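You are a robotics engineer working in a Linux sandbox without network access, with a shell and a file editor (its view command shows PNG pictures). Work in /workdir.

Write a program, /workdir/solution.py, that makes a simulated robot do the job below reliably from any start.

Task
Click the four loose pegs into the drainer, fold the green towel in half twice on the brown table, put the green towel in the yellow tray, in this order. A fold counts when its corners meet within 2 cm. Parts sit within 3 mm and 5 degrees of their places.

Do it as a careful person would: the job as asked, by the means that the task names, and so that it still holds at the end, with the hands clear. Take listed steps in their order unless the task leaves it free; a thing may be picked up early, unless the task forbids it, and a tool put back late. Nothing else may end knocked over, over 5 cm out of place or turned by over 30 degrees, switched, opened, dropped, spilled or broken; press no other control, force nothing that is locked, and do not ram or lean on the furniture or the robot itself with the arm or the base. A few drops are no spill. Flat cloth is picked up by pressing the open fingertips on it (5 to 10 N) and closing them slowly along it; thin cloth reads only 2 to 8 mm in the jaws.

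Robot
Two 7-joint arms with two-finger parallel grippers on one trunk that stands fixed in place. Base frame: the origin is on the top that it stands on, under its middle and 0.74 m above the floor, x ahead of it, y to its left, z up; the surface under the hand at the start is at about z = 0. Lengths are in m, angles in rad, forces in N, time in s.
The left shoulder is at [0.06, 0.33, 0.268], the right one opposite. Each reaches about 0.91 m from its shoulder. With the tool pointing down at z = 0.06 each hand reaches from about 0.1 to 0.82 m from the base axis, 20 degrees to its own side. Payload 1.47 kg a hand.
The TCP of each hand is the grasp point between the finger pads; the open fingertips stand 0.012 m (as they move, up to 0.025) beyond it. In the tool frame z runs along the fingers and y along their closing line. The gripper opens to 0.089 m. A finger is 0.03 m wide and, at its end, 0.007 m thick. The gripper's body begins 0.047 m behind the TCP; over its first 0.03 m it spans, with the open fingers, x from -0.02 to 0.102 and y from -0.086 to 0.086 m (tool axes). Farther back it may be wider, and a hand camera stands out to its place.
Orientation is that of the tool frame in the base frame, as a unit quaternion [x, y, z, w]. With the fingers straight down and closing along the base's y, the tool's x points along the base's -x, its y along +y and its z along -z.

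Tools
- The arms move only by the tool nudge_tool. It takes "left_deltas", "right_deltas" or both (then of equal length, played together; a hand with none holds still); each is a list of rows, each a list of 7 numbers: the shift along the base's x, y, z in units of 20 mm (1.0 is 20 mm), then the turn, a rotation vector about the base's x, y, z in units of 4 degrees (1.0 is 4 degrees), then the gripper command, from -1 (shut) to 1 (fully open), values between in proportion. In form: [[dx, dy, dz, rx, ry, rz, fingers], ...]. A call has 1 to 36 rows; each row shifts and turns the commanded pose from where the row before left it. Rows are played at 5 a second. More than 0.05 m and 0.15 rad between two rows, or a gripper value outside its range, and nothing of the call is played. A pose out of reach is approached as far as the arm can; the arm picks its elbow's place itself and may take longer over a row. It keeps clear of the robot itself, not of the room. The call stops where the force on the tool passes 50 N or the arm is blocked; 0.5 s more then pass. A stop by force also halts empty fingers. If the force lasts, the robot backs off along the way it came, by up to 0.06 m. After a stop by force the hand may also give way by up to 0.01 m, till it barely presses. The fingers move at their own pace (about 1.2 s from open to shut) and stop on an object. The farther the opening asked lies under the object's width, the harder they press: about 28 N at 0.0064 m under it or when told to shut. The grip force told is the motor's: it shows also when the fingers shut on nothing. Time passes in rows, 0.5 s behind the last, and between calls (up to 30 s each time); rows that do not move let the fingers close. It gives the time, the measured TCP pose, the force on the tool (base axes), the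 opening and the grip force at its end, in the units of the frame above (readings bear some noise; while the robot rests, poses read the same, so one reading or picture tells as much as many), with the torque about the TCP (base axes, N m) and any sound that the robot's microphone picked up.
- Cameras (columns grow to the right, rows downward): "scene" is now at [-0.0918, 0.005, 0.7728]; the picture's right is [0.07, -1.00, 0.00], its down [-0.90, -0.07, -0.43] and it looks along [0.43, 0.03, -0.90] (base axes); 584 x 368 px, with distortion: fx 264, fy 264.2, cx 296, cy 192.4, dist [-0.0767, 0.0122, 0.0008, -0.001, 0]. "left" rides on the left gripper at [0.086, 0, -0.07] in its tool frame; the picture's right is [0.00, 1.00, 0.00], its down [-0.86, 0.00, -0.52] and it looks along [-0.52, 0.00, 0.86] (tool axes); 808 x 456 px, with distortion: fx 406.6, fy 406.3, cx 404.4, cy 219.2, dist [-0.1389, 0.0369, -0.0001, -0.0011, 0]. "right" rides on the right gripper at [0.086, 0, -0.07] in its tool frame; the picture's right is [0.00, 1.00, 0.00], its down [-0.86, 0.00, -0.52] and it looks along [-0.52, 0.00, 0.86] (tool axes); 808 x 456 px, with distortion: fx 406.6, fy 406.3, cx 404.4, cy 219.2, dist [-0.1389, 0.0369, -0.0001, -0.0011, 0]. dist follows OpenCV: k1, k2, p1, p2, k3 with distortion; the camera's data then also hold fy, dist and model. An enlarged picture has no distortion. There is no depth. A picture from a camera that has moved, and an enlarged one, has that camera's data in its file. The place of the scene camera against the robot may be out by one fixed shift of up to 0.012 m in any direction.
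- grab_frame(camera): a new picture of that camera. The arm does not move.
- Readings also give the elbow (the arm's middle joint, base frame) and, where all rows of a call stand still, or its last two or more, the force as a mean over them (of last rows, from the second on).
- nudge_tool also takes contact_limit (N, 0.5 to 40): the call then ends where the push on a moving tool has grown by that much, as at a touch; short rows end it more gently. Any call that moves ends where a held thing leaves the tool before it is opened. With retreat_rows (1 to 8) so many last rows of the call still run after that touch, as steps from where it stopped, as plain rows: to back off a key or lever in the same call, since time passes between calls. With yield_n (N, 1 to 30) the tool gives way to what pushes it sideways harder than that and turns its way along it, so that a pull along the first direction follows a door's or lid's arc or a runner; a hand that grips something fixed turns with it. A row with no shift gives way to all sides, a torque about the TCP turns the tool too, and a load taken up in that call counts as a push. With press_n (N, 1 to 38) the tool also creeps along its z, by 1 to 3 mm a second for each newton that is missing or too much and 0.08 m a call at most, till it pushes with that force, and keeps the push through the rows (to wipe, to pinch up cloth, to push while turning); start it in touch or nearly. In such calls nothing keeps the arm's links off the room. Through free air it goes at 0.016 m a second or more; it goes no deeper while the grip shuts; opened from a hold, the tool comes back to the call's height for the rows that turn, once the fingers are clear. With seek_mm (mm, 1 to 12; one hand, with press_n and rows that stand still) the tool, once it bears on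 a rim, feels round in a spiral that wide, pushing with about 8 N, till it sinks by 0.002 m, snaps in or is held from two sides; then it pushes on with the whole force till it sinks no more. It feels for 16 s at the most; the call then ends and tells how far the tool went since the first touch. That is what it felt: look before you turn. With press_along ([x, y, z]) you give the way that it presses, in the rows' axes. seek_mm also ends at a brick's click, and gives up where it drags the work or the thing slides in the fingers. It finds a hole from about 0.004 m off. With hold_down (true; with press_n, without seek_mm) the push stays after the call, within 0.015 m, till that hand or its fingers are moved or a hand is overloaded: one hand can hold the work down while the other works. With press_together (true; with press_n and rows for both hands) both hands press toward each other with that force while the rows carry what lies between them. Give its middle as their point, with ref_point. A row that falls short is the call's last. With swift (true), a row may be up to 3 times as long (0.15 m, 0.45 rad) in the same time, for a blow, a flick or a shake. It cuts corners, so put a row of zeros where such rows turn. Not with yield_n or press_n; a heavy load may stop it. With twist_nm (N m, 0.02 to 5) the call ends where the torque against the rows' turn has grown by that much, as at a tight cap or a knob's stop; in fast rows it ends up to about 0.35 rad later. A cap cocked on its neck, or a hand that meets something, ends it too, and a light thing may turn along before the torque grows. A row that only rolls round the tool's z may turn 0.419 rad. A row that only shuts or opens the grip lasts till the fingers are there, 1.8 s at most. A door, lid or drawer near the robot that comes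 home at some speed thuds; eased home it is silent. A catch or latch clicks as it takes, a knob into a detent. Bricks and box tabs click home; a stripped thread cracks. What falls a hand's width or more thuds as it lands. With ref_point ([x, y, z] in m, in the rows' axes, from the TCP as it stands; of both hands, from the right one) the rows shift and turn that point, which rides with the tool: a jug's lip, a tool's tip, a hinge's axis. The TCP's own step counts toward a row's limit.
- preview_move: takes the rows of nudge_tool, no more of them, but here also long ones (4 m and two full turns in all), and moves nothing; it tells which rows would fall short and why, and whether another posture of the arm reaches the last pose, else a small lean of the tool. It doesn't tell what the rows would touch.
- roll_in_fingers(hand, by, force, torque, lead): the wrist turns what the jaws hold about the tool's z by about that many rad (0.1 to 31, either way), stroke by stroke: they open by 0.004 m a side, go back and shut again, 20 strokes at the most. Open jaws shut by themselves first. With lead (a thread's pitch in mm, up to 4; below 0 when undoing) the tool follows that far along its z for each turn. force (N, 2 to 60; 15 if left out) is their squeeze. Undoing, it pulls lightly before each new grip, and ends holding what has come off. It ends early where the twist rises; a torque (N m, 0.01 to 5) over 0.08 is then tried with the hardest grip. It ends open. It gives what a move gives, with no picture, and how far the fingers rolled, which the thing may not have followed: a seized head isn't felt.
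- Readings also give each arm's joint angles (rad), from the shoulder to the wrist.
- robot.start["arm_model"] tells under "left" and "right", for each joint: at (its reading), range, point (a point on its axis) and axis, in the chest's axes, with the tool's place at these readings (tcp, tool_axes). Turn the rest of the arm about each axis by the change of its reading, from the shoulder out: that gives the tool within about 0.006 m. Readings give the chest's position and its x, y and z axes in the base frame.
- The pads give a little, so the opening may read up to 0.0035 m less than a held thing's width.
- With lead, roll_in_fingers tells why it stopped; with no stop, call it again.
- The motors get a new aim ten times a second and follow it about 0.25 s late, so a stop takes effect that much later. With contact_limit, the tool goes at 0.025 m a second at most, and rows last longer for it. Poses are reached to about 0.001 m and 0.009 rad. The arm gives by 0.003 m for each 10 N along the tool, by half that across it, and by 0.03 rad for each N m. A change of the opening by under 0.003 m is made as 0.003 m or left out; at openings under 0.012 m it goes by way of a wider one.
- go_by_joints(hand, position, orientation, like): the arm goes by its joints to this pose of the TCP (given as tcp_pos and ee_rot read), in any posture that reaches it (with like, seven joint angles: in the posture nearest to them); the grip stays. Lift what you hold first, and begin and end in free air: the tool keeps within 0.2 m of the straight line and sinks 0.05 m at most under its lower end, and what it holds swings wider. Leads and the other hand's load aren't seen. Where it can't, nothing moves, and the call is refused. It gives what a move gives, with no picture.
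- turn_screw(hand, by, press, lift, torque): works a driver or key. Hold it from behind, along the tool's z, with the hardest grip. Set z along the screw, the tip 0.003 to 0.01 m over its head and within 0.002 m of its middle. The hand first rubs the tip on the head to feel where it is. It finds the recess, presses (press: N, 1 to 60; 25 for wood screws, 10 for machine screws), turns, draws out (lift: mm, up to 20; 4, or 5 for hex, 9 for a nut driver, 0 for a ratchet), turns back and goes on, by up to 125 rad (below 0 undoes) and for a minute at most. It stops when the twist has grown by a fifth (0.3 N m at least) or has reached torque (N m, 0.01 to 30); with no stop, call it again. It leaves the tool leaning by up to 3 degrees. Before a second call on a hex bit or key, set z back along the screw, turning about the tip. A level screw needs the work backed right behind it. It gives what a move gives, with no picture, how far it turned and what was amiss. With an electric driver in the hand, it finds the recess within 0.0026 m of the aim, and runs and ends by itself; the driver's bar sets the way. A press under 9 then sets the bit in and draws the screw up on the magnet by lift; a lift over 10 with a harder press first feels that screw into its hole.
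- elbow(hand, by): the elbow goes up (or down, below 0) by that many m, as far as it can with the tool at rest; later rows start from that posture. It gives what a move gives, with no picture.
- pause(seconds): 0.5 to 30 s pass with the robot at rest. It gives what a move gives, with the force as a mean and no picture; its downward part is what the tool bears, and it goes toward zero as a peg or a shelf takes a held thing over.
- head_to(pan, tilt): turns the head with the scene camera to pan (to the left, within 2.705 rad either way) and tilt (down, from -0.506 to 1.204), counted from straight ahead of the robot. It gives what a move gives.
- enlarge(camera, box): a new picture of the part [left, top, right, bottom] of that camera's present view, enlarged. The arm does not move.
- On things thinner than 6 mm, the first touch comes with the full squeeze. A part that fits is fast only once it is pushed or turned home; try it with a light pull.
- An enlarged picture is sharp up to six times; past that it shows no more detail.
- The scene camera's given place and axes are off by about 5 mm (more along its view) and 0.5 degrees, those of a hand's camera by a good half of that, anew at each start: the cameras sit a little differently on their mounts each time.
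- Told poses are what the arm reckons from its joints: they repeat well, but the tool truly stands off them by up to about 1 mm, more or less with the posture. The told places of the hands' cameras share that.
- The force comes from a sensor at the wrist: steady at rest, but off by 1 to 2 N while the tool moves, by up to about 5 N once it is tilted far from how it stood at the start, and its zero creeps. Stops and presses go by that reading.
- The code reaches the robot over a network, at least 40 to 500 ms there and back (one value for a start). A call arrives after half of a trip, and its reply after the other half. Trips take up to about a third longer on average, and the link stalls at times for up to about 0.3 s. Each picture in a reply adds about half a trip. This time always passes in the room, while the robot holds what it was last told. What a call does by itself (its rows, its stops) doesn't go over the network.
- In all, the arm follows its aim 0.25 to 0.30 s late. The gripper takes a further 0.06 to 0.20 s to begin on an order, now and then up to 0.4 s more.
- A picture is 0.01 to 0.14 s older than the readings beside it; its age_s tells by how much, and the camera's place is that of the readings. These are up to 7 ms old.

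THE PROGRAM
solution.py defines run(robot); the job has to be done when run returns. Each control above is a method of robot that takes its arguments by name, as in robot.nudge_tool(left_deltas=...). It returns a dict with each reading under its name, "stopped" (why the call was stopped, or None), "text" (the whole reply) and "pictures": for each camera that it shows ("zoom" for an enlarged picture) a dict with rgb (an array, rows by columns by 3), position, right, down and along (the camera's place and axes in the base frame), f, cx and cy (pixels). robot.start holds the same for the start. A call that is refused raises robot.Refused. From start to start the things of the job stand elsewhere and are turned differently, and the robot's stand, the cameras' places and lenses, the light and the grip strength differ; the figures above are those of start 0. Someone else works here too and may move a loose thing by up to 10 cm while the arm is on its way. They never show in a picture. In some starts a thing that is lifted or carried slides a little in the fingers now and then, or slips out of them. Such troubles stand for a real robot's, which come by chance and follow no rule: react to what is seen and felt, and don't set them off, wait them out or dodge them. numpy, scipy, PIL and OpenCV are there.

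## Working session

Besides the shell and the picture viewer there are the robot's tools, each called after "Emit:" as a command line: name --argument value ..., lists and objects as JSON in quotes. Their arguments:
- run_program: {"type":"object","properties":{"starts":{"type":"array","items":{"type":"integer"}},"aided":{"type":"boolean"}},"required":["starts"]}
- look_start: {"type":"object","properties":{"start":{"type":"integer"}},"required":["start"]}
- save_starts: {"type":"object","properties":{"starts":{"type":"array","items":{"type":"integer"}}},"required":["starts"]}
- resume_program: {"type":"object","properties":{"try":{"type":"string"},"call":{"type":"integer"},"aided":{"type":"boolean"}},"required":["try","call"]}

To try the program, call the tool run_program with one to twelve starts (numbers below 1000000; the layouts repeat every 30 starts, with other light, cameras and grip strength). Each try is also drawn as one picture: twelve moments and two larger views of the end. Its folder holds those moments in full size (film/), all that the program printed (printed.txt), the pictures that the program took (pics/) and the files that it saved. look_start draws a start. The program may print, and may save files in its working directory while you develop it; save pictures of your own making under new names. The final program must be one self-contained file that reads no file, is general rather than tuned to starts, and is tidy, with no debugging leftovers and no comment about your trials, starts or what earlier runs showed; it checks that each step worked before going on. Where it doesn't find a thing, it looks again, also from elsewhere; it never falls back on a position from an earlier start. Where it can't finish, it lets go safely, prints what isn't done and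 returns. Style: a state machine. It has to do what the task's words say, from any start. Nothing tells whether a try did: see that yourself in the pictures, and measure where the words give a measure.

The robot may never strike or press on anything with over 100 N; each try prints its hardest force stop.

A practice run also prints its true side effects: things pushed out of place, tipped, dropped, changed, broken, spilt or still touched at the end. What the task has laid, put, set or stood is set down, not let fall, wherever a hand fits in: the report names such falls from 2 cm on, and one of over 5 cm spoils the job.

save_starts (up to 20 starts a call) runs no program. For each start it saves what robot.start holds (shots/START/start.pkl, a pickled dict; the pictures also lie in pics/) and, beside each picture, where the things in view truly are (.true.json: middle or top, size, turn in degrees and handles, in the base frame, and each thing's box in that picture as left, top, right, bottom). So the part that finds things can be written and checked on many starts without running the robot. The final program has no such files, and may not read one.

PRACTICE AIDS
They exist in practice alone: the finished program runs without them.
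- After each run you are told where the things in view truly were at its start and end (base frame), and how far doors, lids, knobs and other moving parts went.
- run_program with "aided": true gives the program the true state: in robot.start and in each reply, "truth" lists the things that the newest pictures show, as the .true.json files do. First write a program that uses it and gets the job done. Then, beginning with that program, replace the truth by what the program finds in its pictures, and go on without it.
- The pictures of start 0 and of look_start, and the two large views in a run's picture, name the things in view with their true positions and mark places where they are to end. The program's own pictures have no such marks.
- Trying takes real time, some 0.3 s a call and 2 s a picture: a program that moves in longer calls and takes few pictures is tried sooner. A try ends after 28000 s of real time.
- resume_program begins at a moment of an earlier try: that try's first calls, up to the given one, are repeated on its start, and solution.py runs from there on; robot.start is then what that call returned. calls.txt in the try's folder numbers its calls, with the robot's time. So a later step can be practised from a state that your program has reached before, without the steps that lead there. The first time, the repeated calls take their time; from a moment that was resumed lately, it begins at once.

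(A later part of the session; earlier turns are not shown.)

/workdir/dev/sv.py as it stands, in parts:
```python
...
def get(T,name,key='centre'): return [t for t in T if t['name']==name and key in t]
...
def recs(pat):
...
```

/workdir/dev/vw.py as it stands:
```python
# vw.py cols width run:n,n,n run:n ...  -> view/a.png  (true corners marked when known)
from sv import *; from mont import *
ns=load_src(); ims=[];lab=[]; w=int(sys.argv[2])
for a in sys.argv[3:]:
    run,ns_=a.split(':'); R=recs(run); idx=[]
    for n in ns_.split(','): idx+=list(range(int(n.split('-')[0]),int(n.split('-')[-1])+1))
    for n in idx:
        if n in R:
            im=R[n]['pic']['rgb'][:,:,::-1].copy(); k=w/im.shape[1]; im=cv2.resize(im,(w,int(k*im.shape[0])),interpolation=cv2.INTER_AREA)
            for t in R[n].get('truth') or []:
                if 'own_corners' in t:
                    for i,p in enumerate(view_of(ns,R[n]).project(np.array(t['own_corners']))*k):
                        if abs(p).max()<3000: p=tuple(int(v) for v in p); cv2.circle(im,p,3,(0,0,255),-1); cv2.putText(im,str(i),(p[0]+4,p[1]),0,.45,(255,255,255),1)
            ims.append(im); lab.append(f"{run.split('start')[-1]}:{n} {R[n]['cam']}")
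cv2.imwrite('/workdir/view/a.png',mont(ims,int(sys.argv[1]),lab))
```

```bash
cd /workdir; grep -n "SIDE\[hand\] \* self.mid" src_old_*/60_spread.py | cut -c1-220; grep -B12 "stopped in row 3" runs/064_start240/log.txt | cut -c1-250; cat src/20_motion.py
```

```text
src_old_1310/60_spread.py:140:            choices += [(merit + 3 * SIDE[hand] * self.mid - 0.3 * distance(corner.tip, BASE[hand]), hand, corner)
src_old_1410/60_spread.py:170:                choices.append((merit - 0.15 * corner.angle + 3 * SIDE[hand] * self.mid - 0.3 * distance(corner.tip, BASE[hand]),
src_old_1520/60_spread.py:167:                choices.append((merit - 0.15 * corner.angle + 3 * SIDE[hand] * self.mid - 0.3 * distance(corner.tip, BASE[hand]),
src_old_1610/60_spread.py:193:                choices.append((merit - 0.15 * corner.angle + 3 * SIDE[hand] * self.mid - 0.3 * distance(corner.tip, BASE[hand]),
c121 t151 v25 tray now [0.0015,-0.] -0.003657
c121 t151 v25 state size_up 252
c123 t152 v26   TRUTH [[0.373,-0.005,0.001],[0.283,0.02,0.001],[0.146,-0.044,0.001],[0.229,-0.017,0.025]] open 0.19 top 0.06 tcp ([0.3597,0.4501,0.2593] [0.3601,-0.3095,0.2603])
c125 t154 v27   TRUTH [[0.373,-0.005,0.001],[0.283,0.02,0.001],[0.146,-0.044,0.001],[0.229,-0.017,0.025]] open 0.19 top 0.06 tcp ([0.3597,0.4504,0.2602] [0.3949,-0.1026,0.4003])
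c126 t156 v27 edge ([0.3306,-0.0436] 1.144 [0.1762,0.0758]) 0.01846
c129 t162 v28 corner left ([0.3898,-0.0025] -2.929 2.288) ([0.3454,-0.0104] -2.966 False) true#0 17mm z0.001
c135 t171 v28 nipped (left) (0.0284 0.008 0.0071) w (0.0027) ([0.3458,-0.0123,0.0292])
c135 t171 v28 state take_tail 293
c140 t187 v29   TRUTH [[0.31,0.352,0.174],[0.276,0.187,0.001],[0.346,0.213,0.004],[0.273,0.292,0.008]] open 0.18 top 0.188 tcp ([0.3099,0.316,0.1904] [0.47,0.0003,0.4002])
c141 t189 v29 no tail
c143 t193 v29 elbow left 0.0814 [0.0181,0.456,0.534] [-0.0041,0.4351,0.5389] [0.0013,0.0003,-0.0006]
c147 t202 v30   TRUTH [[0.332,0.344,0.173],[0.248,0.208,0.001],[0.368,0.163,0.004],[0.286,0.294,0.01]] open 0.2 top 0.188 tcp ([0.3099,0.315,0.1894] [0.4699,0.0006,0.3995])
c149 t205 v30 stopped stopped in row 3 (left hand): the force on the tool passed its limit at 54 N (the readings are from after the stop) (hand on the other arm); the commanded pose is now the measured one
c149 t205 v30 SETBACK stopped in row 3 (left hand): the force on the tool passed its limit at 54 N (the readings are from after the stop) (hand on the other arm); the commanded pose is now the measured one
# ---------------------------------------------------------------- moving the arms
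class Pose(namedtuple("Pose", "p az lean", defaults=(np.zeros(2),))):
    """The TCP's place; az: where the hand's camera side points; lean: where to and how far the fingers slant."""

    def rotation(self):
        return slant(self.lean) * Rotation.from_euler("yz", [np.pi, self.az - np.pi])


def slant(lean):
    return Rotation.from_rotvec(at(-across(lean), 0.0))


def radial(hand, point):
    """Direction from the arm's base to a point."""
    return heading(np.asarray(point)[:2] - BASE[hand])


def lean_needed(hand, place):
    """The least outward lean (inward below zero) that keeps the wrist well within reach and the elbow off the wall."""
    leans = np.radians(sorted(range(-44, 61, 2), key=abs))
    out = distance(place[:2], BASE[hand]) - WRIST_BACK * np.sin(leans) - WRIST_ASIDE * np.cos(leans)
    up = place[2] - SHOULDER_Z + WRIST_BACK * np.cos(leans) - WRIST_ASIDE * np.sin(leans)
    wrist = np.hypot(out, up)
    spread = np.arccos(np.clip((UPPER_ARM ** 2 + wrist ** 2 - FOREARM ** 2) / (2 * UPPER_ARM * wrist), -1, 1))
    elbow = UPPER_ARM * np.cos(np.arctan2(up, out) + spread)
    return leans[np.argmin(np.abs(wrist - np.clip(wrist, *WRIST_RANGE)) + np.maximum(-ELBOW_BACK - elbow, 0))]


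def easy(hand, place, az=None):
    """A pose at that place, as upright as the arm's reach allows; unless told, the camera points outward."""
    place, outward = np.asarray(place, float), radial(hand, place)
    return Pose(place, outward if az is None else az, lean_needed(hand, place) * direction(outward))


def raised(hand, pose, z):
    """The pose at another height, leaning as much more as the arm needs there."""
    return Pose(at(pose.p, z), pose.az, pose.lean + easy(hand, at(pose.p, z)).lean)


def unwound(hand, pose):
    """The same pose, its azimuth counted so that the last joint never has to pass its stop."""
    outward = radial(hand, pose.p)
    return pose._replace(az=outward + wrap(pose.az - outward))


def blend(a, b, share):
    return Pose(*(x + (y - x) * share for x, y in zip(a, b)))


def swing(hand, start, end, count=None):
    """Poses that lead from start to end round the arm's own base instead of across it."""
    first, turn = radial(hand, start.p), wrap(radial(hand, end.p) - radial(hand, start.p))
    count = count or int(abs(turn) / 0.45) + 1
    end, poses = unwound(hand, end), []
    for share in np.arange(1, count + 1) / count:
        reach = np.interp(share, (0, 1), [distance(pose.p[:2], BASE[hand]) for pose in (start, end)])
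        pose = blend(start, end, share)
        poses.append(pose._replace(p=at(BASE[hand] + reach * direction(first + share * turn), pose.p[2])))
    return poses


class Arms:
    """The robot's controls, with the newest readings kept."""

    def __init__(self, robot):
        self.robot = robot
        self.reading = robot.start
        self.heard = ""
        self.mount = {hand: np.zeros(6) for hand in HANDS}
        self.asked = {hand: 0.0 if self.squeeze(hand) > 3 else self.opening(hand) for hand in HANDS}

    def call(self, control, **arguments):
        try:
            reply = getattr(self.robot, control)(**arguments)
        except self.robot.Refused as refusal:
            raise Setback(f"{control} was refused: {refusal}") from None
        if "left_tcp_pos" in reply:
            self.reading = reply
        self.heard += str(reply.get("heard", ""))
        return reply

    # readings
    def place(self, hand):
        return np.array(self.reading[hand + "_tcp_pos"], float)

    def rotation(self, hand):
        return Rotation.from_quat(self.reading[hand + "_ee_rot"])

    def force(self, hand):
        return np.array(self.reading[hand + "_ft_force"], float)

    def opening(self, hand):
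        return float(self.reading[hand + "_gripper_width"])

    def squeeze(self, hand):
        return float(self.reading[hand + "_grasp_force"])

    def pose(self, hand):
        place, fingers = self.place(hand), self.rotation(hand).apply(UP)
        lean = unit(fingers[:2]) * np.arctan2(np.hypot(*fingers[:2]), -fingers[2])
        az = heading((slant(lean).inv() * self.rotation(hand)).apply((1.0, 0.0, 0.0)))
        wound = radial(hand, place) + SIDE[hand] * self.reading[hand + "_joint angles"][6]
        return Pose(place, wound + wrap(az - wound), lean)

    # pictures
    def picture(self, camera):
        return self.call("grab_frame", camera=camera)["pictures"][camera]

    def look(self, camera):
        picture = self.picture(camera)
        return hand_view(picture, self.place(camera), self.mount[camera]) if camera in HANDS else View(picture)

    def enlarge(self, camera, view, points, margin):
        """An enlarged picture of the part of the present view that holds the points."""
        pixels = view.project(points)
        low = np.clip(pixels.min(0) - margin, 0, view.size - 24)
        high = np.clip(pixels.max(0) + margin, low + 20, view.size - 1)
        reply = self.call("enlarge", camera=camera, box=[int(v) for v in (*low, *high)])
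        return View(reply["pictures"]["zoom"], view.shift, view.turn)

    # moves
    def _rows(self, ways, step):
        """Rows that take each hand through its poses, all hands in step."""
        tracks = {hand: [self.pose(hand)] for hand in ways}
        for stage in zip(*ways.values()):
            legs = {hand: (tracks[hand][-1], unwound(hand, pose)) for hand, pose in zip(ways, stage)}
            length = max(max(distance(a.p, b.p) / step, np.hypot(b.az - a.az, distance(a.lean, b.lean)) / (3.2 * step))
                         for a, b in legs.values())
            count = max(1, int(np.ceil(length - 0.02)))
            for hand, (a, b) in legs.items():
                tracks[hand] += [blend(a, b, k / count) for k in range(1, count + 1)]
        rows = {}
        for hand, track in tracks.items():
            turns = [self.rotation(hand)] + [pose.rotation() for pose in track[1:]]
            fingers = self.fingers(self.asked[hand])
            rows[hand] = [[*((b.p - a.p) / ROW_SHIFT), *((s * r.inv()).as_rotvec() / ROW_TURN), fingers]
                          for a, b, r, s in zip(track, track[1:], turns, turns[1:])]
        return rows

    @staticmethod
    def fingers(opening):
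        return float(np.clip(2 * opening / MAX_OPENING - 1, -1, 1))

    def play(self, rows, **options):
        """Plays rows; tells whether they ended at a touch that was asked for."""
        for first in range(0, len(next(iter(rows.values()))), MAX_ROWS):
            part = {hand + "_deltas": np.array(part[first:first + MAX_ROWS], float).tolist()
                    for hand, part in rows.items()}
            reply = self.call("nudge_tool", **part, **options)
            if reply["stopped"]:
                if "as much as was asked" in reply["stopped"] or ("seek_mm" in options and "sank" in reply["stopped"]):
                    return True
                raise (Slipped if "left the tool" in reply["stopped"] else Setback)(reply["stopped"])
        return False

    def travel(self, ways, step=0.045, openings=None, slack=0.004, **options):
        """Moves one or both hands through lists of poses; tells whether a touch ended the move."""
        self.asked.update(openings or {})
        for _ in range(2):
            if self.play(self._rows(ways, step), **options):
                return True
            ways = {hand: way[-1:] for hand, way in ways.items() if distance(self.place(hand), way[-1].p) > slack}
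            if not ways:
                return False
        raise Setback(f"the {' and '.join(ways)} hand fell short of its aim")

    def go(self, hand, *poses, opening=None, **options):
        return self.travel({hand: poses}, openings=None if opening is None else {hand: opening}, **options)

    def swing_to(self, hand, pose, *then, **options):
        return self.go(hand, *swing(hand, self.pose(hand), pose), *then, **options)

    def press(self, hand, force, rows, shift=(0.0, 0.0), **options):
        """Pushes straight down with that force, meanwhile shifting sideways."""
        row = [*(np.asarray(shift) / rows / ROW_SHIFT), 0, 0, 0, 0, self.fingers(self.asked[hand])]
        self.play({hand: [row] * rows}, press_n=force, press_along=[0, 0, -1], **options)

    def shifted(self, hand, shift):
        pose = self.pose(hand)
        return pose._replace(p=pose.p + np.asarray(shift, float))

    def grip(self, openings):
        self.asked.update(openings)
        for _ in range(2):
            with contextlib.suppress(Slipped):
                return self.play({hand: [[0] * 6 + [self.fingers(opening)]] for hand, opening in openings.items()})

    def ease_fingers(self, towards, widths, **options):
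        """Takes the fingers slowly through these openings; the finger on the side toward stays where it is."""
        self.asked.update({hand: widths[-1] for hand in towards})
        with contextlib.suppress(Slipped):
            self.play({hand: [[*(toward * (before - width) / 2 / ROW_SHIFT), 0, 0, 0, 0, self.fingers(width)]
                              for before, width in zip([widths[0], *widths], widths)]
                       for hand, toward in towards.items()}, **options)

    def steer(self, hand, steps, **options):
        """Plays one row for each pair of a pose and an opening."""
        poses = [self.pose(hand)] + [unwound(hand, pose) for pose, _ in steps]
        turns = [self.rotation(hand)] + [pose.rotation() for pose in poses[1:]]
        self.asked[hand] = steps[-1][1]
        with contextlib.suppress(Slipped):
            self.play({hand: [[*((b.p - a.p) / ROW_SHIFT), *((s * r.inv()).as_rotvec() / ROW_TURN), self.fingers(opening)]
                              for a, b, r, s, (_, opening) in zip(poses, poses[1:], turns, turns[1:], steps)]},
                      **options)

    def raise_elbows(self):
        """Brings an elbow that has drifted to the side, where there may be a wall, back over its arm."""
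        for hand in HANDS:
            aside = across(direction(radial(hand, self.place(hand)))) @ (self.reading[hand + "_elbow"][:2] - BASE[hand])
            if abs(aside) > 0.08:
                was, tcp = np.array(self.reading[hand + "_elbow"]), self.place(hand)
                self.call("elbow", hand=hand, by=0.25)
                note("elbow", hand, aside, was, np.array(self.reading[hand + "_elbow"]), self.place(hand) - tcp)

    def reachable(self, ways):
        """Asks the robot whether the hands can go through these poses from where they are."""
        rows = self._rows(ways, 0.3)
        try:
            reply = self.call("preview_move", **{hand + "_deltas": np.array(part).tolist() for hand, part in rows.items()})
        except Setback:
            return False
        return "fall short" not in reply["text"]

    def take_posture(self, hand, pose):
        """Goes to a pose by the joints, into the posture with the elbow straight up."""
        outward = radial(hand, pose.p)
        like = [-SIDE[hand] * outward, -0.5, 0.0, 2.1, 0.0, 1.4, SIDE[hand] * wrap(pose.az - outward)]
        reply = self.call("go_by_joints", hand=hand, position=pose.p.tolist(),
                          orientation=pose.rotation().as_quat().tolist(), like=like)
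        if reply["stopped"]:
            raise Setback(reply["stopped"])
```

```bash
cd /workdir/dev; ST="size_up take_tail take_ear" python ov.py 6 265 064_start250 064_start267
```

```text
33
```

View /workdir/view/a.png

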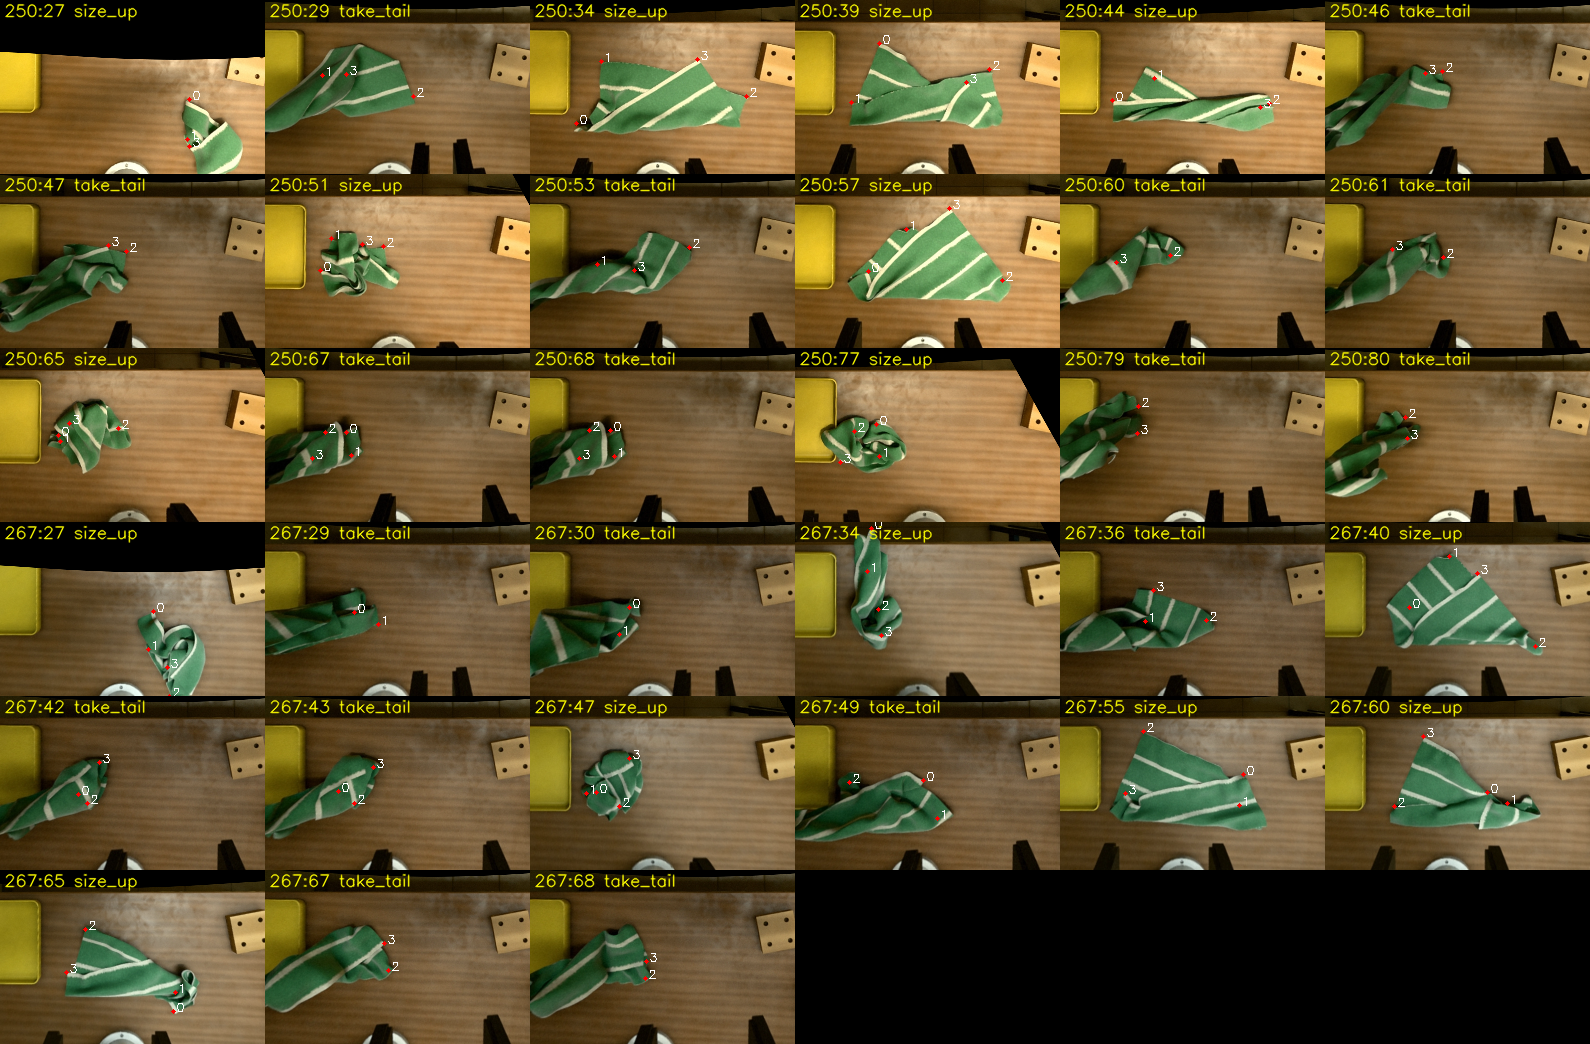

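```bash
cd /workdir; sed -n '/state size_up/,$p' runs/064_start250/log.txt | grep -v "elbow\|edge" | head -48 | cut -c1-170; cd dev; python vw.py 4 400 064_start250:28-43
```

```text
c121 t177 v25 state size_up 274
c123 t180 v26   TRUTH [[0.271,0.174,0.001],[0.172,0.179,0.001],[0.052,0.09,0.001],[0.154,0.174,0.008]] open 0.18 top 0.072 tcp ([0.3597,0.695,0.2601] [0.3601,-0.2201,0.26
c125 t183 v27   TRUTH [[0.271,0.174,0.001],[0.172,0.179,0.001],[0.052,0.09,0.001],[0.154,0.174,0.008]] open 0.18 top 0.072 tcp ([0.299,0.2081,0.4] [0.36,-0.22,0.2605])
c129 t190 v28 corner left ([0.287,0.1863] -2.479 1.586) ([0.2483,0.1633] -2.607 False) true#0 20mm z0.001
c135 t205 v28 nipped (left) (0.027 0.0076 0.0072) w (0.0072) ([0.2481,0.1631,0.0296])
c135 t205 v28 state take_tail 339
c140 t220 v29   TRUTH [[0.256,0.516,0.161],[0.332,0.501,0.042],[0.279,0.274,0.001],[0.333,0.442,0.001]] open 0.29 top 0.195 tcp ([0.2883,0.4847,0.1903] [0.3978,0.1702,0.3
c143 t224 v30 corner right ([0.2646,0.271] 1.086 1.692) ([0.2849,0.3112] 1.104 False) true#2 15mm z0.001
c149 t238 v31 corner right ([0.3701,0.311] 2.365 2.34) ([0.3205,0.3087] 1.911 True) true#2 98mm z0.001
c155 t250 v31 nipped (right) (0.0258 0.0068 0.0064) w (0.0024) ([0.3207,0.3098,0.0267])
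c155 t250 v31 state open_up 483
c158 t257 v31 stretch 0.3514 (0.0036 0.0024) {left:True right:False} {left:False right:True}
c161 t265 v32   TRUTH [[0.238,0.532,0.015],[0.366,0.467,0.009],[0.277,0.107,0.006],[0.372,0.228,0.001]] open 0.42 top 0.06 tcp ([0.2436,0.4902,0.0484] [0.2402,0.1432,0.04
c161 t265 v32 tilt 12.89
c162 t267 v32 state size_up 549
c166 t275 v33   TRUTH [[0.211,0.529,0.026],[0.367,0.466,0.009],[0.279,0.107,0.007],[0.372,0.227,0.001]] open 0.49 top 0.047 tcp ([0.3609,0.695,0.2605] [0.3599,-0.2199,0.2
c168 t278 v34   TRUTH [[0.211,0.529,0.026],[0.367,0.466,0.009],[0.279,0.107,0.007],[0.372,0.227,0.001]] open 0.49 top 0.047 tcp ([0.416,0.3794,0.4002] [0.36,-0.2198,0.259
c169 t281 v34 ear left [0.3633,0.468] 0.3302 0.1509 0.2436 true#1 4mm z0.009
c169 t281 v34 ear left [0.3633,0.468] 0.3024 0.1402 0.2656 true#1 4mm z0.009
c169 t281 v34 ear right [0.2763,0.1035] 0.3302 0.1509 0.09033 true#2 4mm z0.007
c169 t281 v34 ear right [0.2028,0.123] 0.3024 0.1402 1.483 true#2 78mm z0.007
c169 t281 v34 ear right [0.3723,0.228] 0.2485 0.6326 0.5606 true#3 1mm z0.001
c169 t281 v34 ear left [0.3633,0.468] 0.2485 0.6326 0.06388 true#1 4mm z0.009
c172 t286 v35 corner left ([0.3693,0.469] -2.487 1.677) ([0.3146,0.4566] -1.541 True) true#1 4mm z0.009
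c178 t296 v35 nipped (left) (0.0259 0.0072 0.006) w (0.0024) ([0.3152,0.4567,0.0267])
c178 t296 v35 second [0.2763,0.1035] False -0.1182
c181 t301 v36 corner right ([0.2793,0.1035] 1.94 1.452) ([0.2616,0.1449] 1.975 False) true#2 4mm z0.007
c187 t313 v36 nipped (right) (0.027 0.0076 0.0072) w (0.0024) ([0.2615,0.1454,0.0277])
c187 t313 v36 state open_up 647
c189 t320 v36 stretch 0.3829 (0.0024 0.0024) {left:True right:True} {left:True right:False}
c192 t327 v37   TRUTH [[0.411,0.441,0.004],[0.263,0.514,0.004],[0.344,0.162,0.013],[0.315,0.218,0.002]] open 0.42 top 0.041 tcp ([0.2413,0.5046,0.0479] [0.2388,0.1271,0.0
c192 t327 v37 tilt -1.388
c193 t329 v37 state size_up 694
c197 t335 v38   TRUTH [[0.412,0.434,0.004],[0.265,0.504,0.006],[0.345,0.16,0.013],[0.314,0.219,0.002]] open 0.45 top 0.032 tcp ([0.3609,0.6953,0.26] [0.3599,-0.2196,0.260
c199 t338 v39   TRUTH [[0.412,0.434,0.004],[0.265,0.504,0.006],[0.345,0.16,0.013],[0.314,0.219,0.002]] open 0.45 top 0.032 tcp ([0.4492,0.3823,0.3999] [0.36,-0.2191,0.260
c200 t340 v39 ear left [0.4113,0.4327] 0.2851 0.3904 0.1321 true#0 1mm z0.004
c200 t340 v39 ear right [0.3407,0.1537] 0.2851 0.3904 0.4641 true#2 8mm z0.013
c203 t344 v40 corner left ([0.4133,0.4347] -2.784 1.668) ([0.3543,0.4425] -1.963 True) true#0 1mm z0.004
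c209 t355 v40 nipped (left) (0.0258 0.0068 0.0056) w (0.0024) ([0.354,0.4426,0.0269])
c209 t355 v40 second [0.3407,0.1537] False -0.05385
c212 t360 v41 corner right ([0.3448,0.1578] 2.427 1.527) ([0.2904,0.1677] 1.784 True) true#2 4mm z0.013
c218 t371 v41 nipped (right) (0.0268 0.0076 0.0064) w (0.0028) ([0.2919,0.1699,0.027])
c218 t371 v41 state open_up 789
c221 t378 v41 stretch 0.3675 (0.0024 0.0028) {left:True right:True} {left:True right:True}
c224 t386 v42   TRUTH [[0.262,0.513,0.001],[0.323,0.41,0.001],[0.269,0.119,0.019],[0.25,0.145,0.001]] open 0.29 top 0.038 tcp ([0.243,0.4979,0.0481] [0.2385,0.135,0.0482]
c224 t386 v42 tilt -3.206
c225 t388 v42 state size_up 876
c229 t395 v43   TRUTH [[0.268,0.514,0.001],[0.323,0.41,0.001],[0.262,0.122,0.017],[0.251,0.146,0.001]] open 0.32 top 0.034 tcp ([0.3605,0.6948,0.2599] [0.3604,-0.2209,0.2
```

View /workdir/view/a.png

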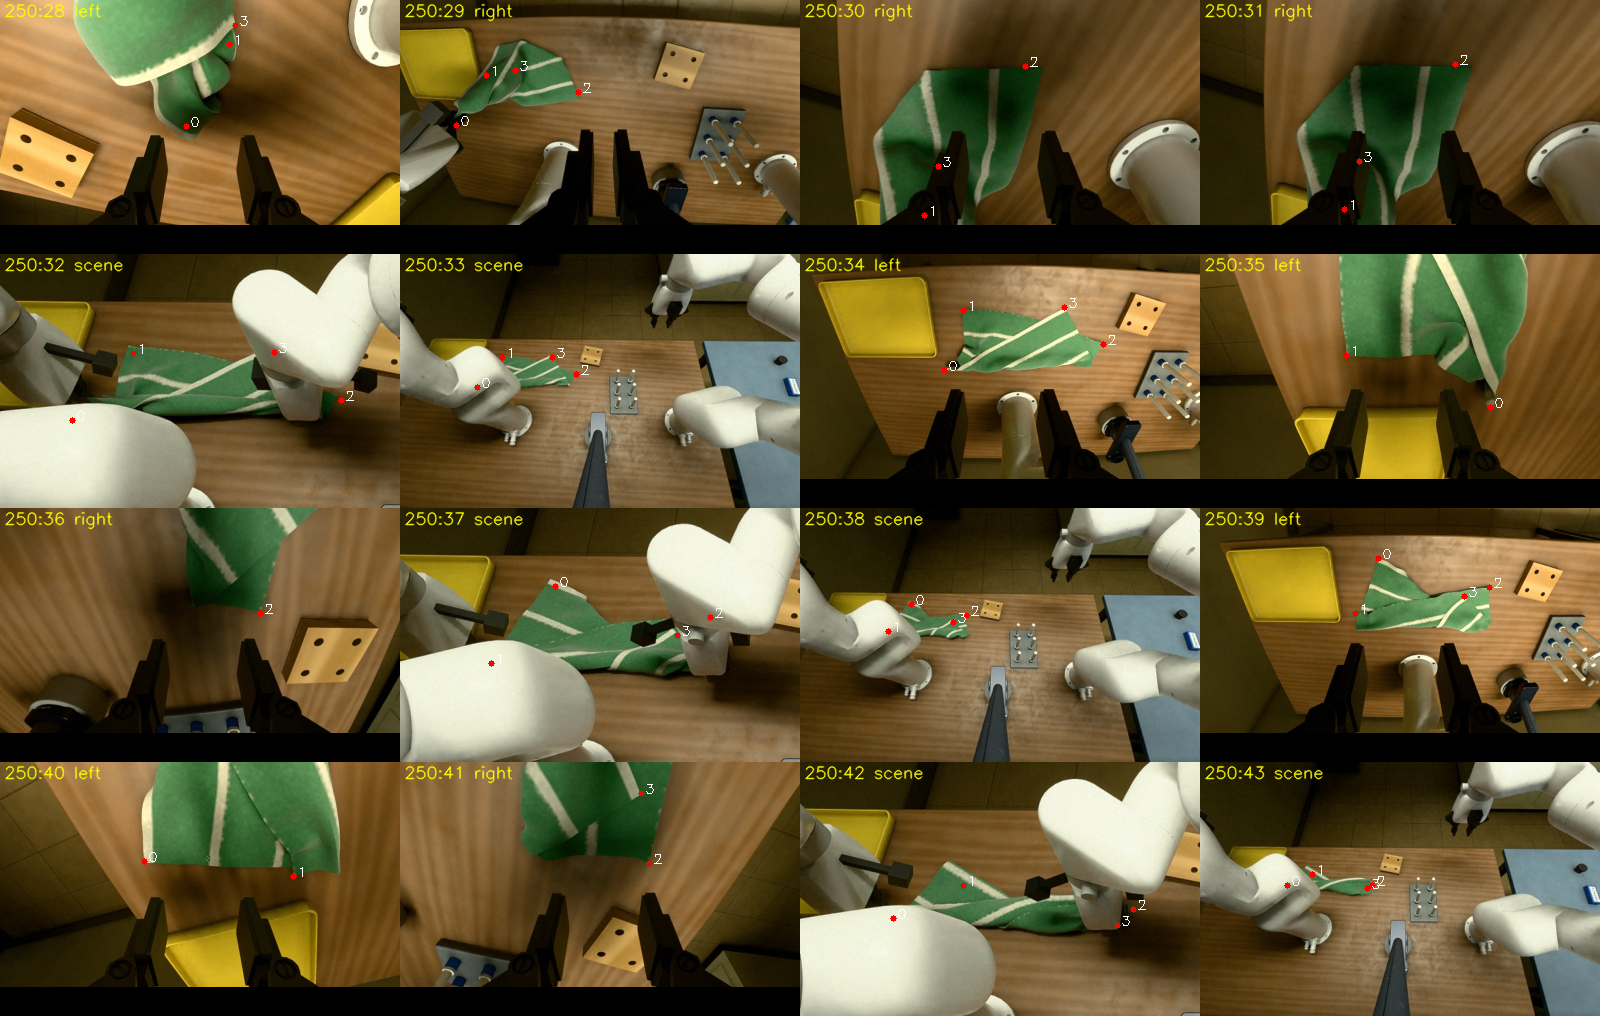

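```bash
cd /workdir; sed -n '140,152p' runs/064_start250/calls.txt | cut -c1-330; cat src/00_head.py | sed -n 1,62p; cat dev/rec.py | head -60
```

```text
140 220.1 s grab_frame
141 222.8 s go_by_joints
142 224.3 s nudge_tool
143 224.6 s grab_frame
144 226.1 s elbow
145 228.2 s nudge_tool
146 232.3 s go_by_joints
147 235.6 s go_by_joints
148 237.7 s nudge_tool
149 237.9 s grab_frame
150 238.2 s preview_move
151 240.6 s nudge_tool
152 242.6 s nudge_tool
"""Click four pegs into the drainer, spread and fold the towel twice, and lay it in the tray."""
import contextlib
import itertools
from collections import namedtuple
from functools import cached_property

import cv2
import numpy as np
from scipy import ndimage, optimize
from scipy.spatial.transform import Rotation

# ---------------------------------------------------------------- the robot (m, rad)
HANDS = ("left", "right")
SIDE = {"left": 1.0, "right": -1.0}
OTHER = {"left": "right", "right": "left"}
BASE = {hand: np.array([0.06, 0.33 * SIDE[hand]]) for hand in HANDS}
SHOULDER_Z = 0.268
WRIST_BACK, WRIST_ASIDE = 0.247, 0.076      # the wrist's middle, from the TCP
WRIST_RANGE = (0.21, 0.615)                 # its comfortable distances from the shoulder
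UPPER_ARM, FOREARM = 0.298, 0.351
ELBOW_BACK = 0.14                           # how far the elbow may go behind the shoulder
MAX_OPENING = 0.089
TIPS = 0.025                                # the shut fingertips stand this far beyond the TCP
ROW_SHIFT, ROW_TURN, MAX_ROWS = 0.02, np.radians(4.0), 36
UP = np.array([0.0, 0.0, 1.0])


class Setback(Exception):
    """A step did not work; the state machine looks again and decides how to go on."""


class Slipped(Setback):
    """What was held has left the fingers."""


def wrap(angle):
    return (angle + np.pi) % (2 * np.pi) - np.pi


def unit(vector):
    return np.asarray(vector, float) / np.maximum(np.linalg.norm(vector, axis=-1, keepdims=True), 1e-9)


def heading(vector):
    return np.arctan2(vector[1], vector[0])


def direction(angle):
    return np.stack([np.cos(angle), np.sin(angle)], -1)


def across(vector):
    return np.asarray(vector)[..., 1::-1] * (-1.0, 1.0)


def at(xy, z):
    xy = np.asarray(xy, float)[..., :2]
    return np.concatenate([xy, np.broadcast_to(z, xy.shape[:-1])[..., None]], -1)


def distance(a, b):
    return float(np.linalg.norm(np.asarray(a, float) - np.asarray(b, float)))
# development recorder: note() log + every view pickled
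import pickle as _pk, os as _os
_log=open('log.txt','w'); _n=[0,0.0,0]; _el=open('elbows.txt','w')
def _fmt(x):
    if isinstance(x,(float,np.floating)): return f'{x:.4g}'
    if isinstance(x,np.ndarray): return np.array2string(x,precision=4,suppress_small=True,separator=',',max_line_width=999).replace(' ','').replace('\n','')
    if isinstance(x,(tuple,list)): return '('+' '.join(_fmt(y) for y in x)+')'
    if isinstance(x,dict): return '{'+' '.join(f'{k}:{_fmt(y)}' for k,y in x.items())+'}'
    return str(x)
def note(*a): print(f'c{_n[2]} t{_n[1]:.0f} v{_n[0]}',*map(_fmt,a),file=_log,flush=True)
_call=Arms.call
def _rec_call(self,control,**kw):
    _n[2]+=1
    r=_call(self,control,**kw); _n[1]=r.get('t',_n[1])
    if 'left_elbow' in r: print(_n[2],control,*(_fmt(np.round(np.array(r[h+k]),2)) for h in HANDS for k in('_tcp_pos','_elbow','_joint angles')),file=_el,flush=True)
    if r.get('heard') and control!='x': note('heard',r['heard'])
    if r.get('stopped') and 'as much as' not in r['stopped']: note('stopped',r['stopped'])
    if control in('grab_frame','enlarge'):
        _n[0]+=1; cam=kw['camera']; pic=dict(list(r['pictures'].values())[0]); pic['rgb']=cv2.imencode('.jpg',np.ascontiguousarray(pic['rgb']),[cv2.IMWRITE_JPEG_QUALITY,97,cv2.IMWRITE_JPEG_SAMPLING_FACTOR,cv2.IMWRITE_JPEG_SAMPLING_FACTOR_444])[1]
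        with open('views.pkl','ab') as f: _pk.dump(dict(n=_n[0],call=_n[2],cam=cam,zoom=control=='enlarge',pic=pic,mount=self.mount.get(cam),tcp={h:self.place(h) for h in HANDS},pose={h:tuple(self.pose(h)) for h in HANDS},w={h:self.opening(h) for h in HANDS},truth=r.get('truth')),f)
    return r
Arms.call=_rec_call
def own_corners(arms):
    return _last.get('own')
_last={}
_call2=Arms.call
def _truth_call(self,control,**kw):
    r=_call2(self,control,**kw)
    for t in r.get('truth') or []:
        if 'own_corners' in t and control in('grab_frame','enlarge'): _last['own']=np.array(t['own_corners']); _last['t']=t
    return r
Arms.call=_truth_call
def note_truth(arms):
    if 'own' in _last: note('  TRUTH',_last['own'],'open',_last['t'].get('lies_open'),'top',_last['t'].get('top_z'),'tcp',[arms.place(h) for h in HANDS])
def true_near(corner):
    if corner is None or 'own' not in _last: return ''
    d=np.linalg.norm(_last['own'][:,:2]-corner.tip,axis=1); return f'true#{d.argmin()} {d.min()*1000:.0f}mm z{_last["own"][d.argmin(),2]:.3f}'
import time as _tm; _t0=_tm.time()
```

```bash
cd /workdir/dev; python vw.py 4 400 064_start246:52-59 064_start255:51-58; grep -B12 "state fold_once" ../runs/064_start246/log.txt | cut -c1-200;  grep -B12 "state fold_once" ../runs/064_start255/log.txt | cut -c1-200
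```

```text
c268 t529 v48 state open_up 1457
c270 t536 v48 stretch 0.3574 (0.0023 0.0029) {left:True right:True} {left:True right:False}
c273 t543 v49   TRUTH [[0.425,0.09,0.001],[0.272,0.101,0.023],[0.266,0.464,0.004],[0.423,0.467,0.006]] open 0.73 top 0.042 tcp ([0.2431,0.4539,0.048] [0.2374,0.1002,0.048])
c273 t543 v49 tilt 0.9883
c274 t546 v49 state size_up 1525
c278 t553 v50   TRUTH [[0.425,0.09,0.001],[0.259,0.099,0.016],[0.252,0.465,0.006],[0.424,0.467,0.006]] open 0.82 top 0.02 tcp ([0.3602,0.6544,0.26] [0.3601,-0.2199,0.2598])
c280 t556 v51   TRUTH [[0.425,0.09,0.001],[0.259,0.099,0.016],[0.252,0.465,0.006],[0.424,0.467,0.006]] open 0.82 top 0.02 tcp ([0.4389,0.3609,0.4003] [0.3601,-0.22,0.2597])
c281 t560 v51 edge ([0.4275,0.279] 1.572 [0.3795,0.363]) 0.08561
c284 t563 v52 tray now [-0.0034,-0.002] -0.003657
c287 t569 v53 end left [0.4238,0.4688] stripe 0.141 depth 0.224 inside 0.003992
c290 t574 v54 end right [0.4242,0.0893] stripe 0.14 depth 0.22 inside 0.002028
c297 t591 v54 nipped (left right) (0.0257 0.0253 0.006 0.0068 0.0052 0.0068) w (0.0023 0.0023) ([0.2881,0.4484,0.0268] [0.289,0.108,0.026])
c297 t591 v54 state fold_once 1616
c254 t454 v47 state open_up 1150
c256 t460 v47 stretch 0.3519 (0.0024 0.0024) {left:True right:True} {left:False right:True}
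c259 t467 v48   TRUTH [[0.441,-0.398,0.001],[0.261,-0.357,0.007],[0.284,-0.008,0.003],[0.454,-0.023,0.002]] open 0.73 top 0.041 tcp ([0.2592,-0.0233,0.0491] [0.2667,-0.368,0.048])
c259 t467 v48 tilt -3.339
c260 t469 v48 state size_up 1212
c264 t475 v49   TRUTH [[0.441,-0.397,0.001],[0.258,-0.357,0.002],[0.283,-0.01,0.005],[0.454,-0.023,0.002]] open 0.81 top 0.013 tcp ([0.36,0.2197,0.2596] [0.3605,-0.5754,0.2598])
c266 t477 v50   TRUTH [[0.441,-0.397,0.001],[0.258,-0.357,0.002],[0.283,-0.01,0.005],[0.454,-0.023,0.002]] open 0.81 top 0.013 tcp ([0.3599,0.2201,0.2596] [0.4549,-0.2776,0.4001])
c267 t479 v50 edge ([0.4582,-0.2063] 1.521 [0.3824,0.3409]) 0.08825
c270 t483 v51 tray now [0.0023,0.0005] 0.003657
c273 t488 v52 end left [0.4544,-0.0147] stripe 0.14 depth 0.222 inside 0.005393
c276 t492 v53 end right [0.4412,-0.3969] stripe 0.1405 depth 0.226 inside 0.003122
c283 t509 v53 nipped (left right) (0.0255 0.0255 0.0064 0.0071 0.006 0.0069) w (0.0024 0.0024) ([0.3184,-0.0299,0.0264] [0.3067,-0.3711,0.027])
c283 t509 v53 state fold_once 1306
```

View /workdir/view/a.png

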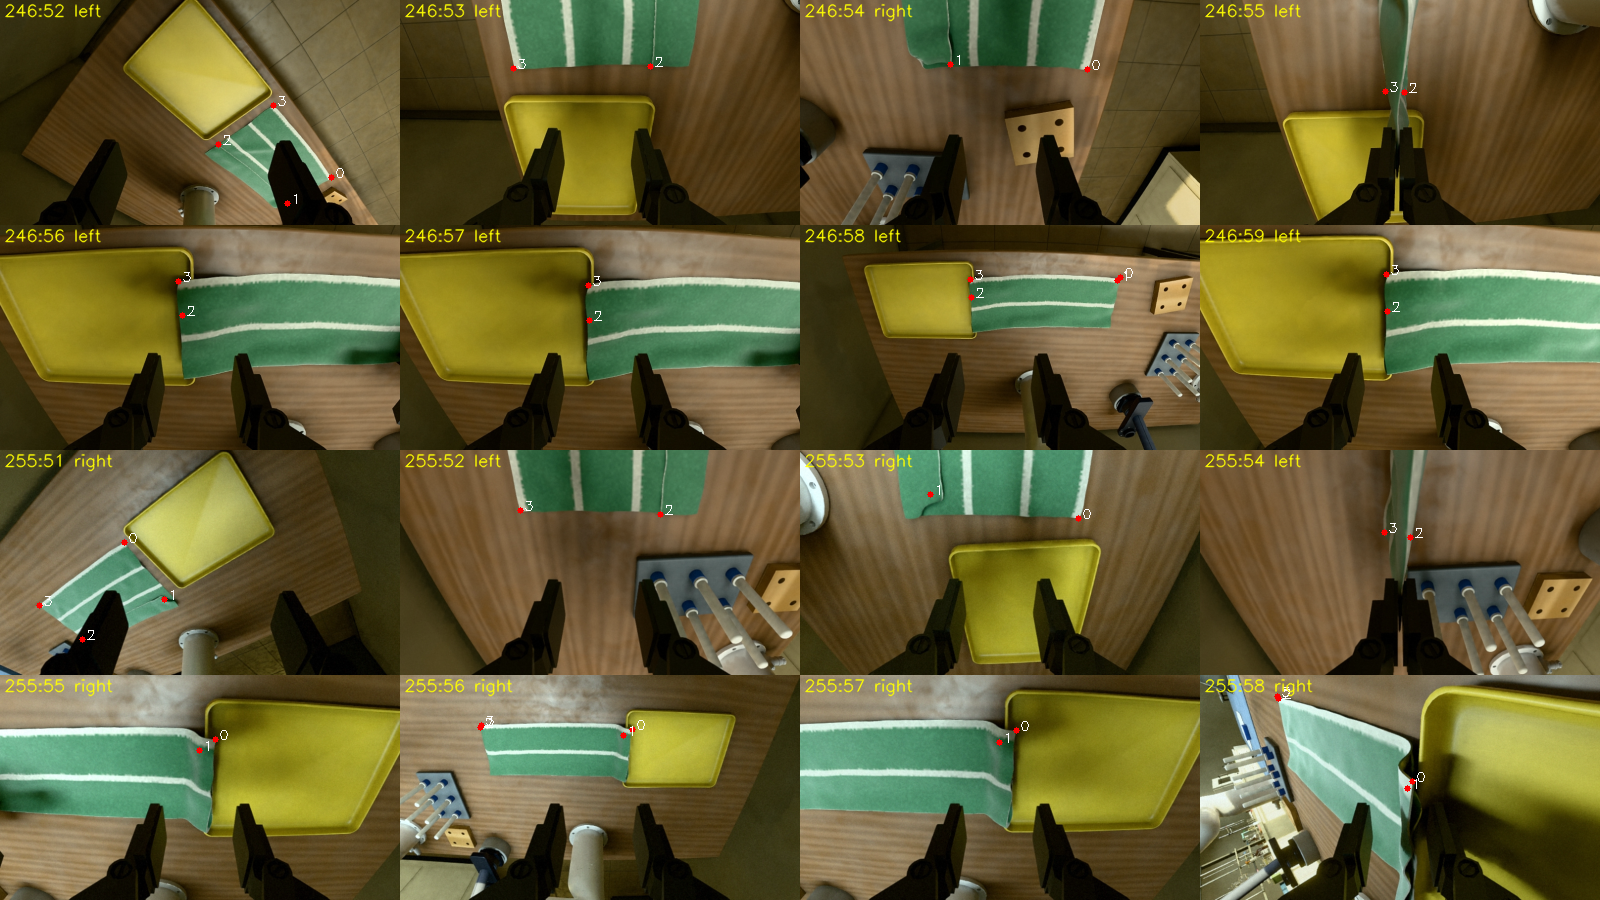

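```bash
cd /workdir/dev; cat sv.py | head -40; cat > hang.py <<'E'
import sys,re,glob,numpy as np,pickle
from sv import *
for run in sys.argv[1:]:
  for d in sorted(glob.glob(f'../runs/{run}_start*')):
    L=open(d+'/log.txt').read().splitlines()
    R={r['n']:r for r in recs(d.split('/')[-1])}
    def own(n):
        for t in (R.get(n) or {}).get('truth') or []:
            if 'own_corners' in t: return np.array(t['own_corners'])*1000
    for i,l in enumerate(L):
        if 'state fold_once' in l:
            v=int(re.search(r' v(\d+)',l).group(1)); out=[]
            for n in (v,v+1,v+2,v+3):
                c=own(n)
                if c is None: out.append('-'); continue
                if n==v:
                    far0=c[0,0]>c[1,0]; pairs=[(0,1),(3,2)] if far0 else [(1,0),(2,3)]
                    out.append('flat '+' '.join(f'({c[a,0]-c[b,0]:.0f} {c[b,1]-c[a,1]:.0f} z{c[b,2]:.0f})' for a,b in pairs))
                else: out.append(' '.join('(%3.0f %3.0f %3.0f)'%tuple(c[b]-c[a]) for a,b in pairs))
            dep=[re.search(r'depth (\S+)',x).group(1) for x in L[i-4:i] if 'depth' in x]
            print(d[-12:],v,dep,' | '.join(out))
E
python hang.py 063 064
```

```text
import pickle,glob,json,sys,os
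sys.path.insert(0,'/workdir/dev')
def load_src(lim=100):
    ns={}
    for f in sorted(glob.glob('/workdir/src/*.py')):
        if int(os.path.basename(f)[:2])<lim: exec(compile(open(f).read(),f,'exec'),ns)
    return ns
def surveys(pat='014'):
    out={}
    for d in glob.glob(f'/workdir/runs/{pat}_start*'):
        if os.path.exists(d+'/survey.pkl'): out[int(d.split('start')[-1])]=pickle.load(open(d+'/survey.pkl','rb'))
    return dict(sorted(out.items()))
def views(ns,sv):
    import numpy as np
    V={}
    for h in ns['HANDS']:
        m=ns['find_mount'](ns['View'](sv[h+'_open']))
        if m is None: print('no mount',h); m=np.zeros(6)
        for k in ('_open','_shut'): V[h+k]=ns['hand_view'](sv[h+k],np.array(sv['reading'][h+'_tcp_pos']),m)
    V['scene']=ns['View'](sv['scene']); return V
def truth(s,extra=()):
    out=[]
    for f in glob.glob(f'/workdir/shots/{s}/pics/*.true.json'):
        d=json.load(open(f)); out+=d if isinstance(d,list) else d.get('things',[])
    out+=list(extra); u={}
    for t in out: u[t['name']+str(t.get('centre'))]=t
    return list(u.values())
def get(T,name,key='centre'): return [t for t in T if t['name']==name and key in t]
def rundir(pat):
    return sorted(glob.glob('/workdir/runs/'+pat+('' if 'start' in pat else '*')))[-1]
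def recs(pat):
    import cv2
    out={}
    with open(rundir(pat)+'/views.pkl','rb') as f:
        while True:
            try: r=pickle.load(f)
            except EOFError: break
            r['pic']['rgb']=cv2.imdecode(r['pic']['rgb'],1); out[r['n']]=r
    return out
def view_of(ns,r):Traceback (most recent call last):
  File "/workdir/dev/hang.py", line 6, in <module>
    R={r['n']:r for r in recs(d.split('/')[-1])}
       ~^^^^^
TypeError: 'int' object is not subscriptable
```

```bash
cd /workdir/dev; sed -i "s/R={r\['n'\]:r for r in recs(d.split('\/')\[-1\])}/R=recs(d.split('\/')[-1])/" hang.py; python hang.py 063 064
```

```text
063_start211 57 ['0.22', '0.228'] flat (156 32 z4) (171 5 z3) | (-43  36 -16) (-15   8   0) | (-36  42 -14) ( -5   7   0) | (  6  34 -28) ( -6   7  -2)
063_start217 63 ['0.224', '0.224'] flat (174 0 z3) (171 0 z8) | (-10  -2   1) (  0  -3  -3) | ( -4  -2   1) ( -1  -4  -2) | ( -6  -4   0) ( -7   6  -4)
063_start224 47 ['0.224', '0.222'] flat (167 -4 z2) (170 -10 z16) | (-35   1  -1) ( -3   3   2) | (-27   1   0) ( -4   2   1) | ( -2   1 -11) (-10   0  -3)
063_start225 51 ['0.226', '0.218'] flat (159 9 z3) (172 5 z5) | (-22   3  -3) ( -2   5   0) | (-22   3  -1) ( -6   4   0) | ( -7   7  -7) ( -7   0  -7)
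063_start228 52 ['0.216', '0.208'] flat (140 4 z1) (165 2 z6) | ( 18  -5 137) (-48 -25  16) | ( 12 -17 137) (-51 -30  13) | (-153   3   0) (-171 -23  13)
063_start231 40 ['0.22', '0.22'] flat (170 10 z3) (170 11 z3) | (-28  10  -3) (-31  10   0) | (-26  11   1) (-29  14   1) | ( -5   7   0) ( -6   5 -17)
063_start239 54 ['0.222', '0.224'] flat (170 10 z3) (172 6 z6) | (-20   4  -1) (-21   1   1) | ( -5   4  -2) (-17   1   1) | ( -6   1  -1) ( -9   4  -1)
064_start240 67 ['0.232', '0.224'] flat (165 21 z3) (227 7 z30) | (-50  20   5) (-19   4  10) | ( -8   8  -4) (-14   8 -13) | ( -8   8  -5) (-14   8 -13)
064_start241 42 ['0.224', '0.222'] flat (168 -7 z13) (172 -5 z6) | (  1  -6  -3) (-19  -3   0) | ( -2  -2  -9) ( -7  -5  -1) | ( -2  -2  -9) ( -7  -5  -1)
064_start241 65 ['0.224', '0.224'] flat (167 -5 z9) (174 -6 z5) | ( -8  -2  -2) ( -1   0   0) | (  2  -2  -4) ( -7   0  -1) | (  2  -2  -4) ( -7   0  -1)
064_start241 87 ['0.214', '0.224'] flat (153 -12 z7) (173 -6 z4) | ( -5  -4   0) ( -2   0   1) | ( -2   1  -4) ( -7  -2   0) | ( -2   1  -4) ( -7  -2   0)
064_start244 42 ['0.224', '0.224'] flat (170 -12 z9) (171 -11 z4) | (  2  -7  -6) (-11  -8  -4) | ( -6  -7   0) ( -3  -1   5) | ( -6  -7   0) ( -3  -1   5)
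064_start244 62 ['0.22', '0.222'] flat (170 7 z3) (176 8 z4) | (-29   4   5) (-36   6   4) | ( -2   5 -11) ( -4  -1  -7) | ( -2   5 -11) ( -4  -1  -7)
064_start246 54 ['0.224', '0.22'] flat (166 9 z16) (172 -2 z6) | (-21   2   3) (-23   2  -1) | ( -9   5   0) (-45  -2  -7) | ( -8   5   0) (-45   0  -4)
064_start248 49 ['0.226', '0.222'] flat (169 8 z3) (175 5 z5) | (-14   4   1) ( -7  -1   2) | ( -7   2   0) ( -9  -1  -1) | ( -7   2  -1) ( -9  -1  -1)
064_start253 41 ['0.224', '0.22'] flat (173 0 z12) (167 0 z7) | (-13  -6   0) (-17  -8   0) | ( -8  -5  -2) ( -3  -1   5) | ( -8  -5  -2) ( -3  -1   5)
064_start253 64 ['0.234', '0.224'] flat (205 12 z4) (166 13 z6) | ( -3  -5   2) (-11  -6   0) | ( -9  -4  -1) ( -2  -1   1) | ( -9  -4  -1) ( -2  -1   1)
064_start255 53 ['0.222', '0.226'] flat (183 40 z2) (171 13 z5) | (-17  34  18) (-29   9  -1) | (-18  17 -15) ( -7   8  -2) | (-18  17 -15) ( -5   7  -2)
064_start257 53 ['0.22', '0.222'] flat (169 9 z6) (175 7 z3) | (-16  12   2) (-15  13   2) | ( -6   3   5) ( -9   8  -7) | ( -6   3   5) ( -9   8  -7)
064_start259 53 ['0.22', '0.222'] flat (174 5 z12) (174 5 z7) | ( -2  -1  -2) (-12  -1   2) | ( -8   1  -1) ( -4  -1  -3) | ( -8   1  -1) ( -5  -1  -3)
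064_start262 49 ['0.224', '0.218'] flat (173 4 z6) (162 2 z4) | (-12  -4   0) (-12  -6  -2) | ( -3  -5  -2) (  1  -2   2) | ( -3  -5  -2) (  1  -2   2)
064_start262 70 ['0.224', '0.224'] flat (172 12 z6) (172 10 z4) | (-25   6  -2) (-11   6   1) | ( -7   6  -6) (-11   1  -7) | ( -6   6  -6) (-11   1  -7)
```

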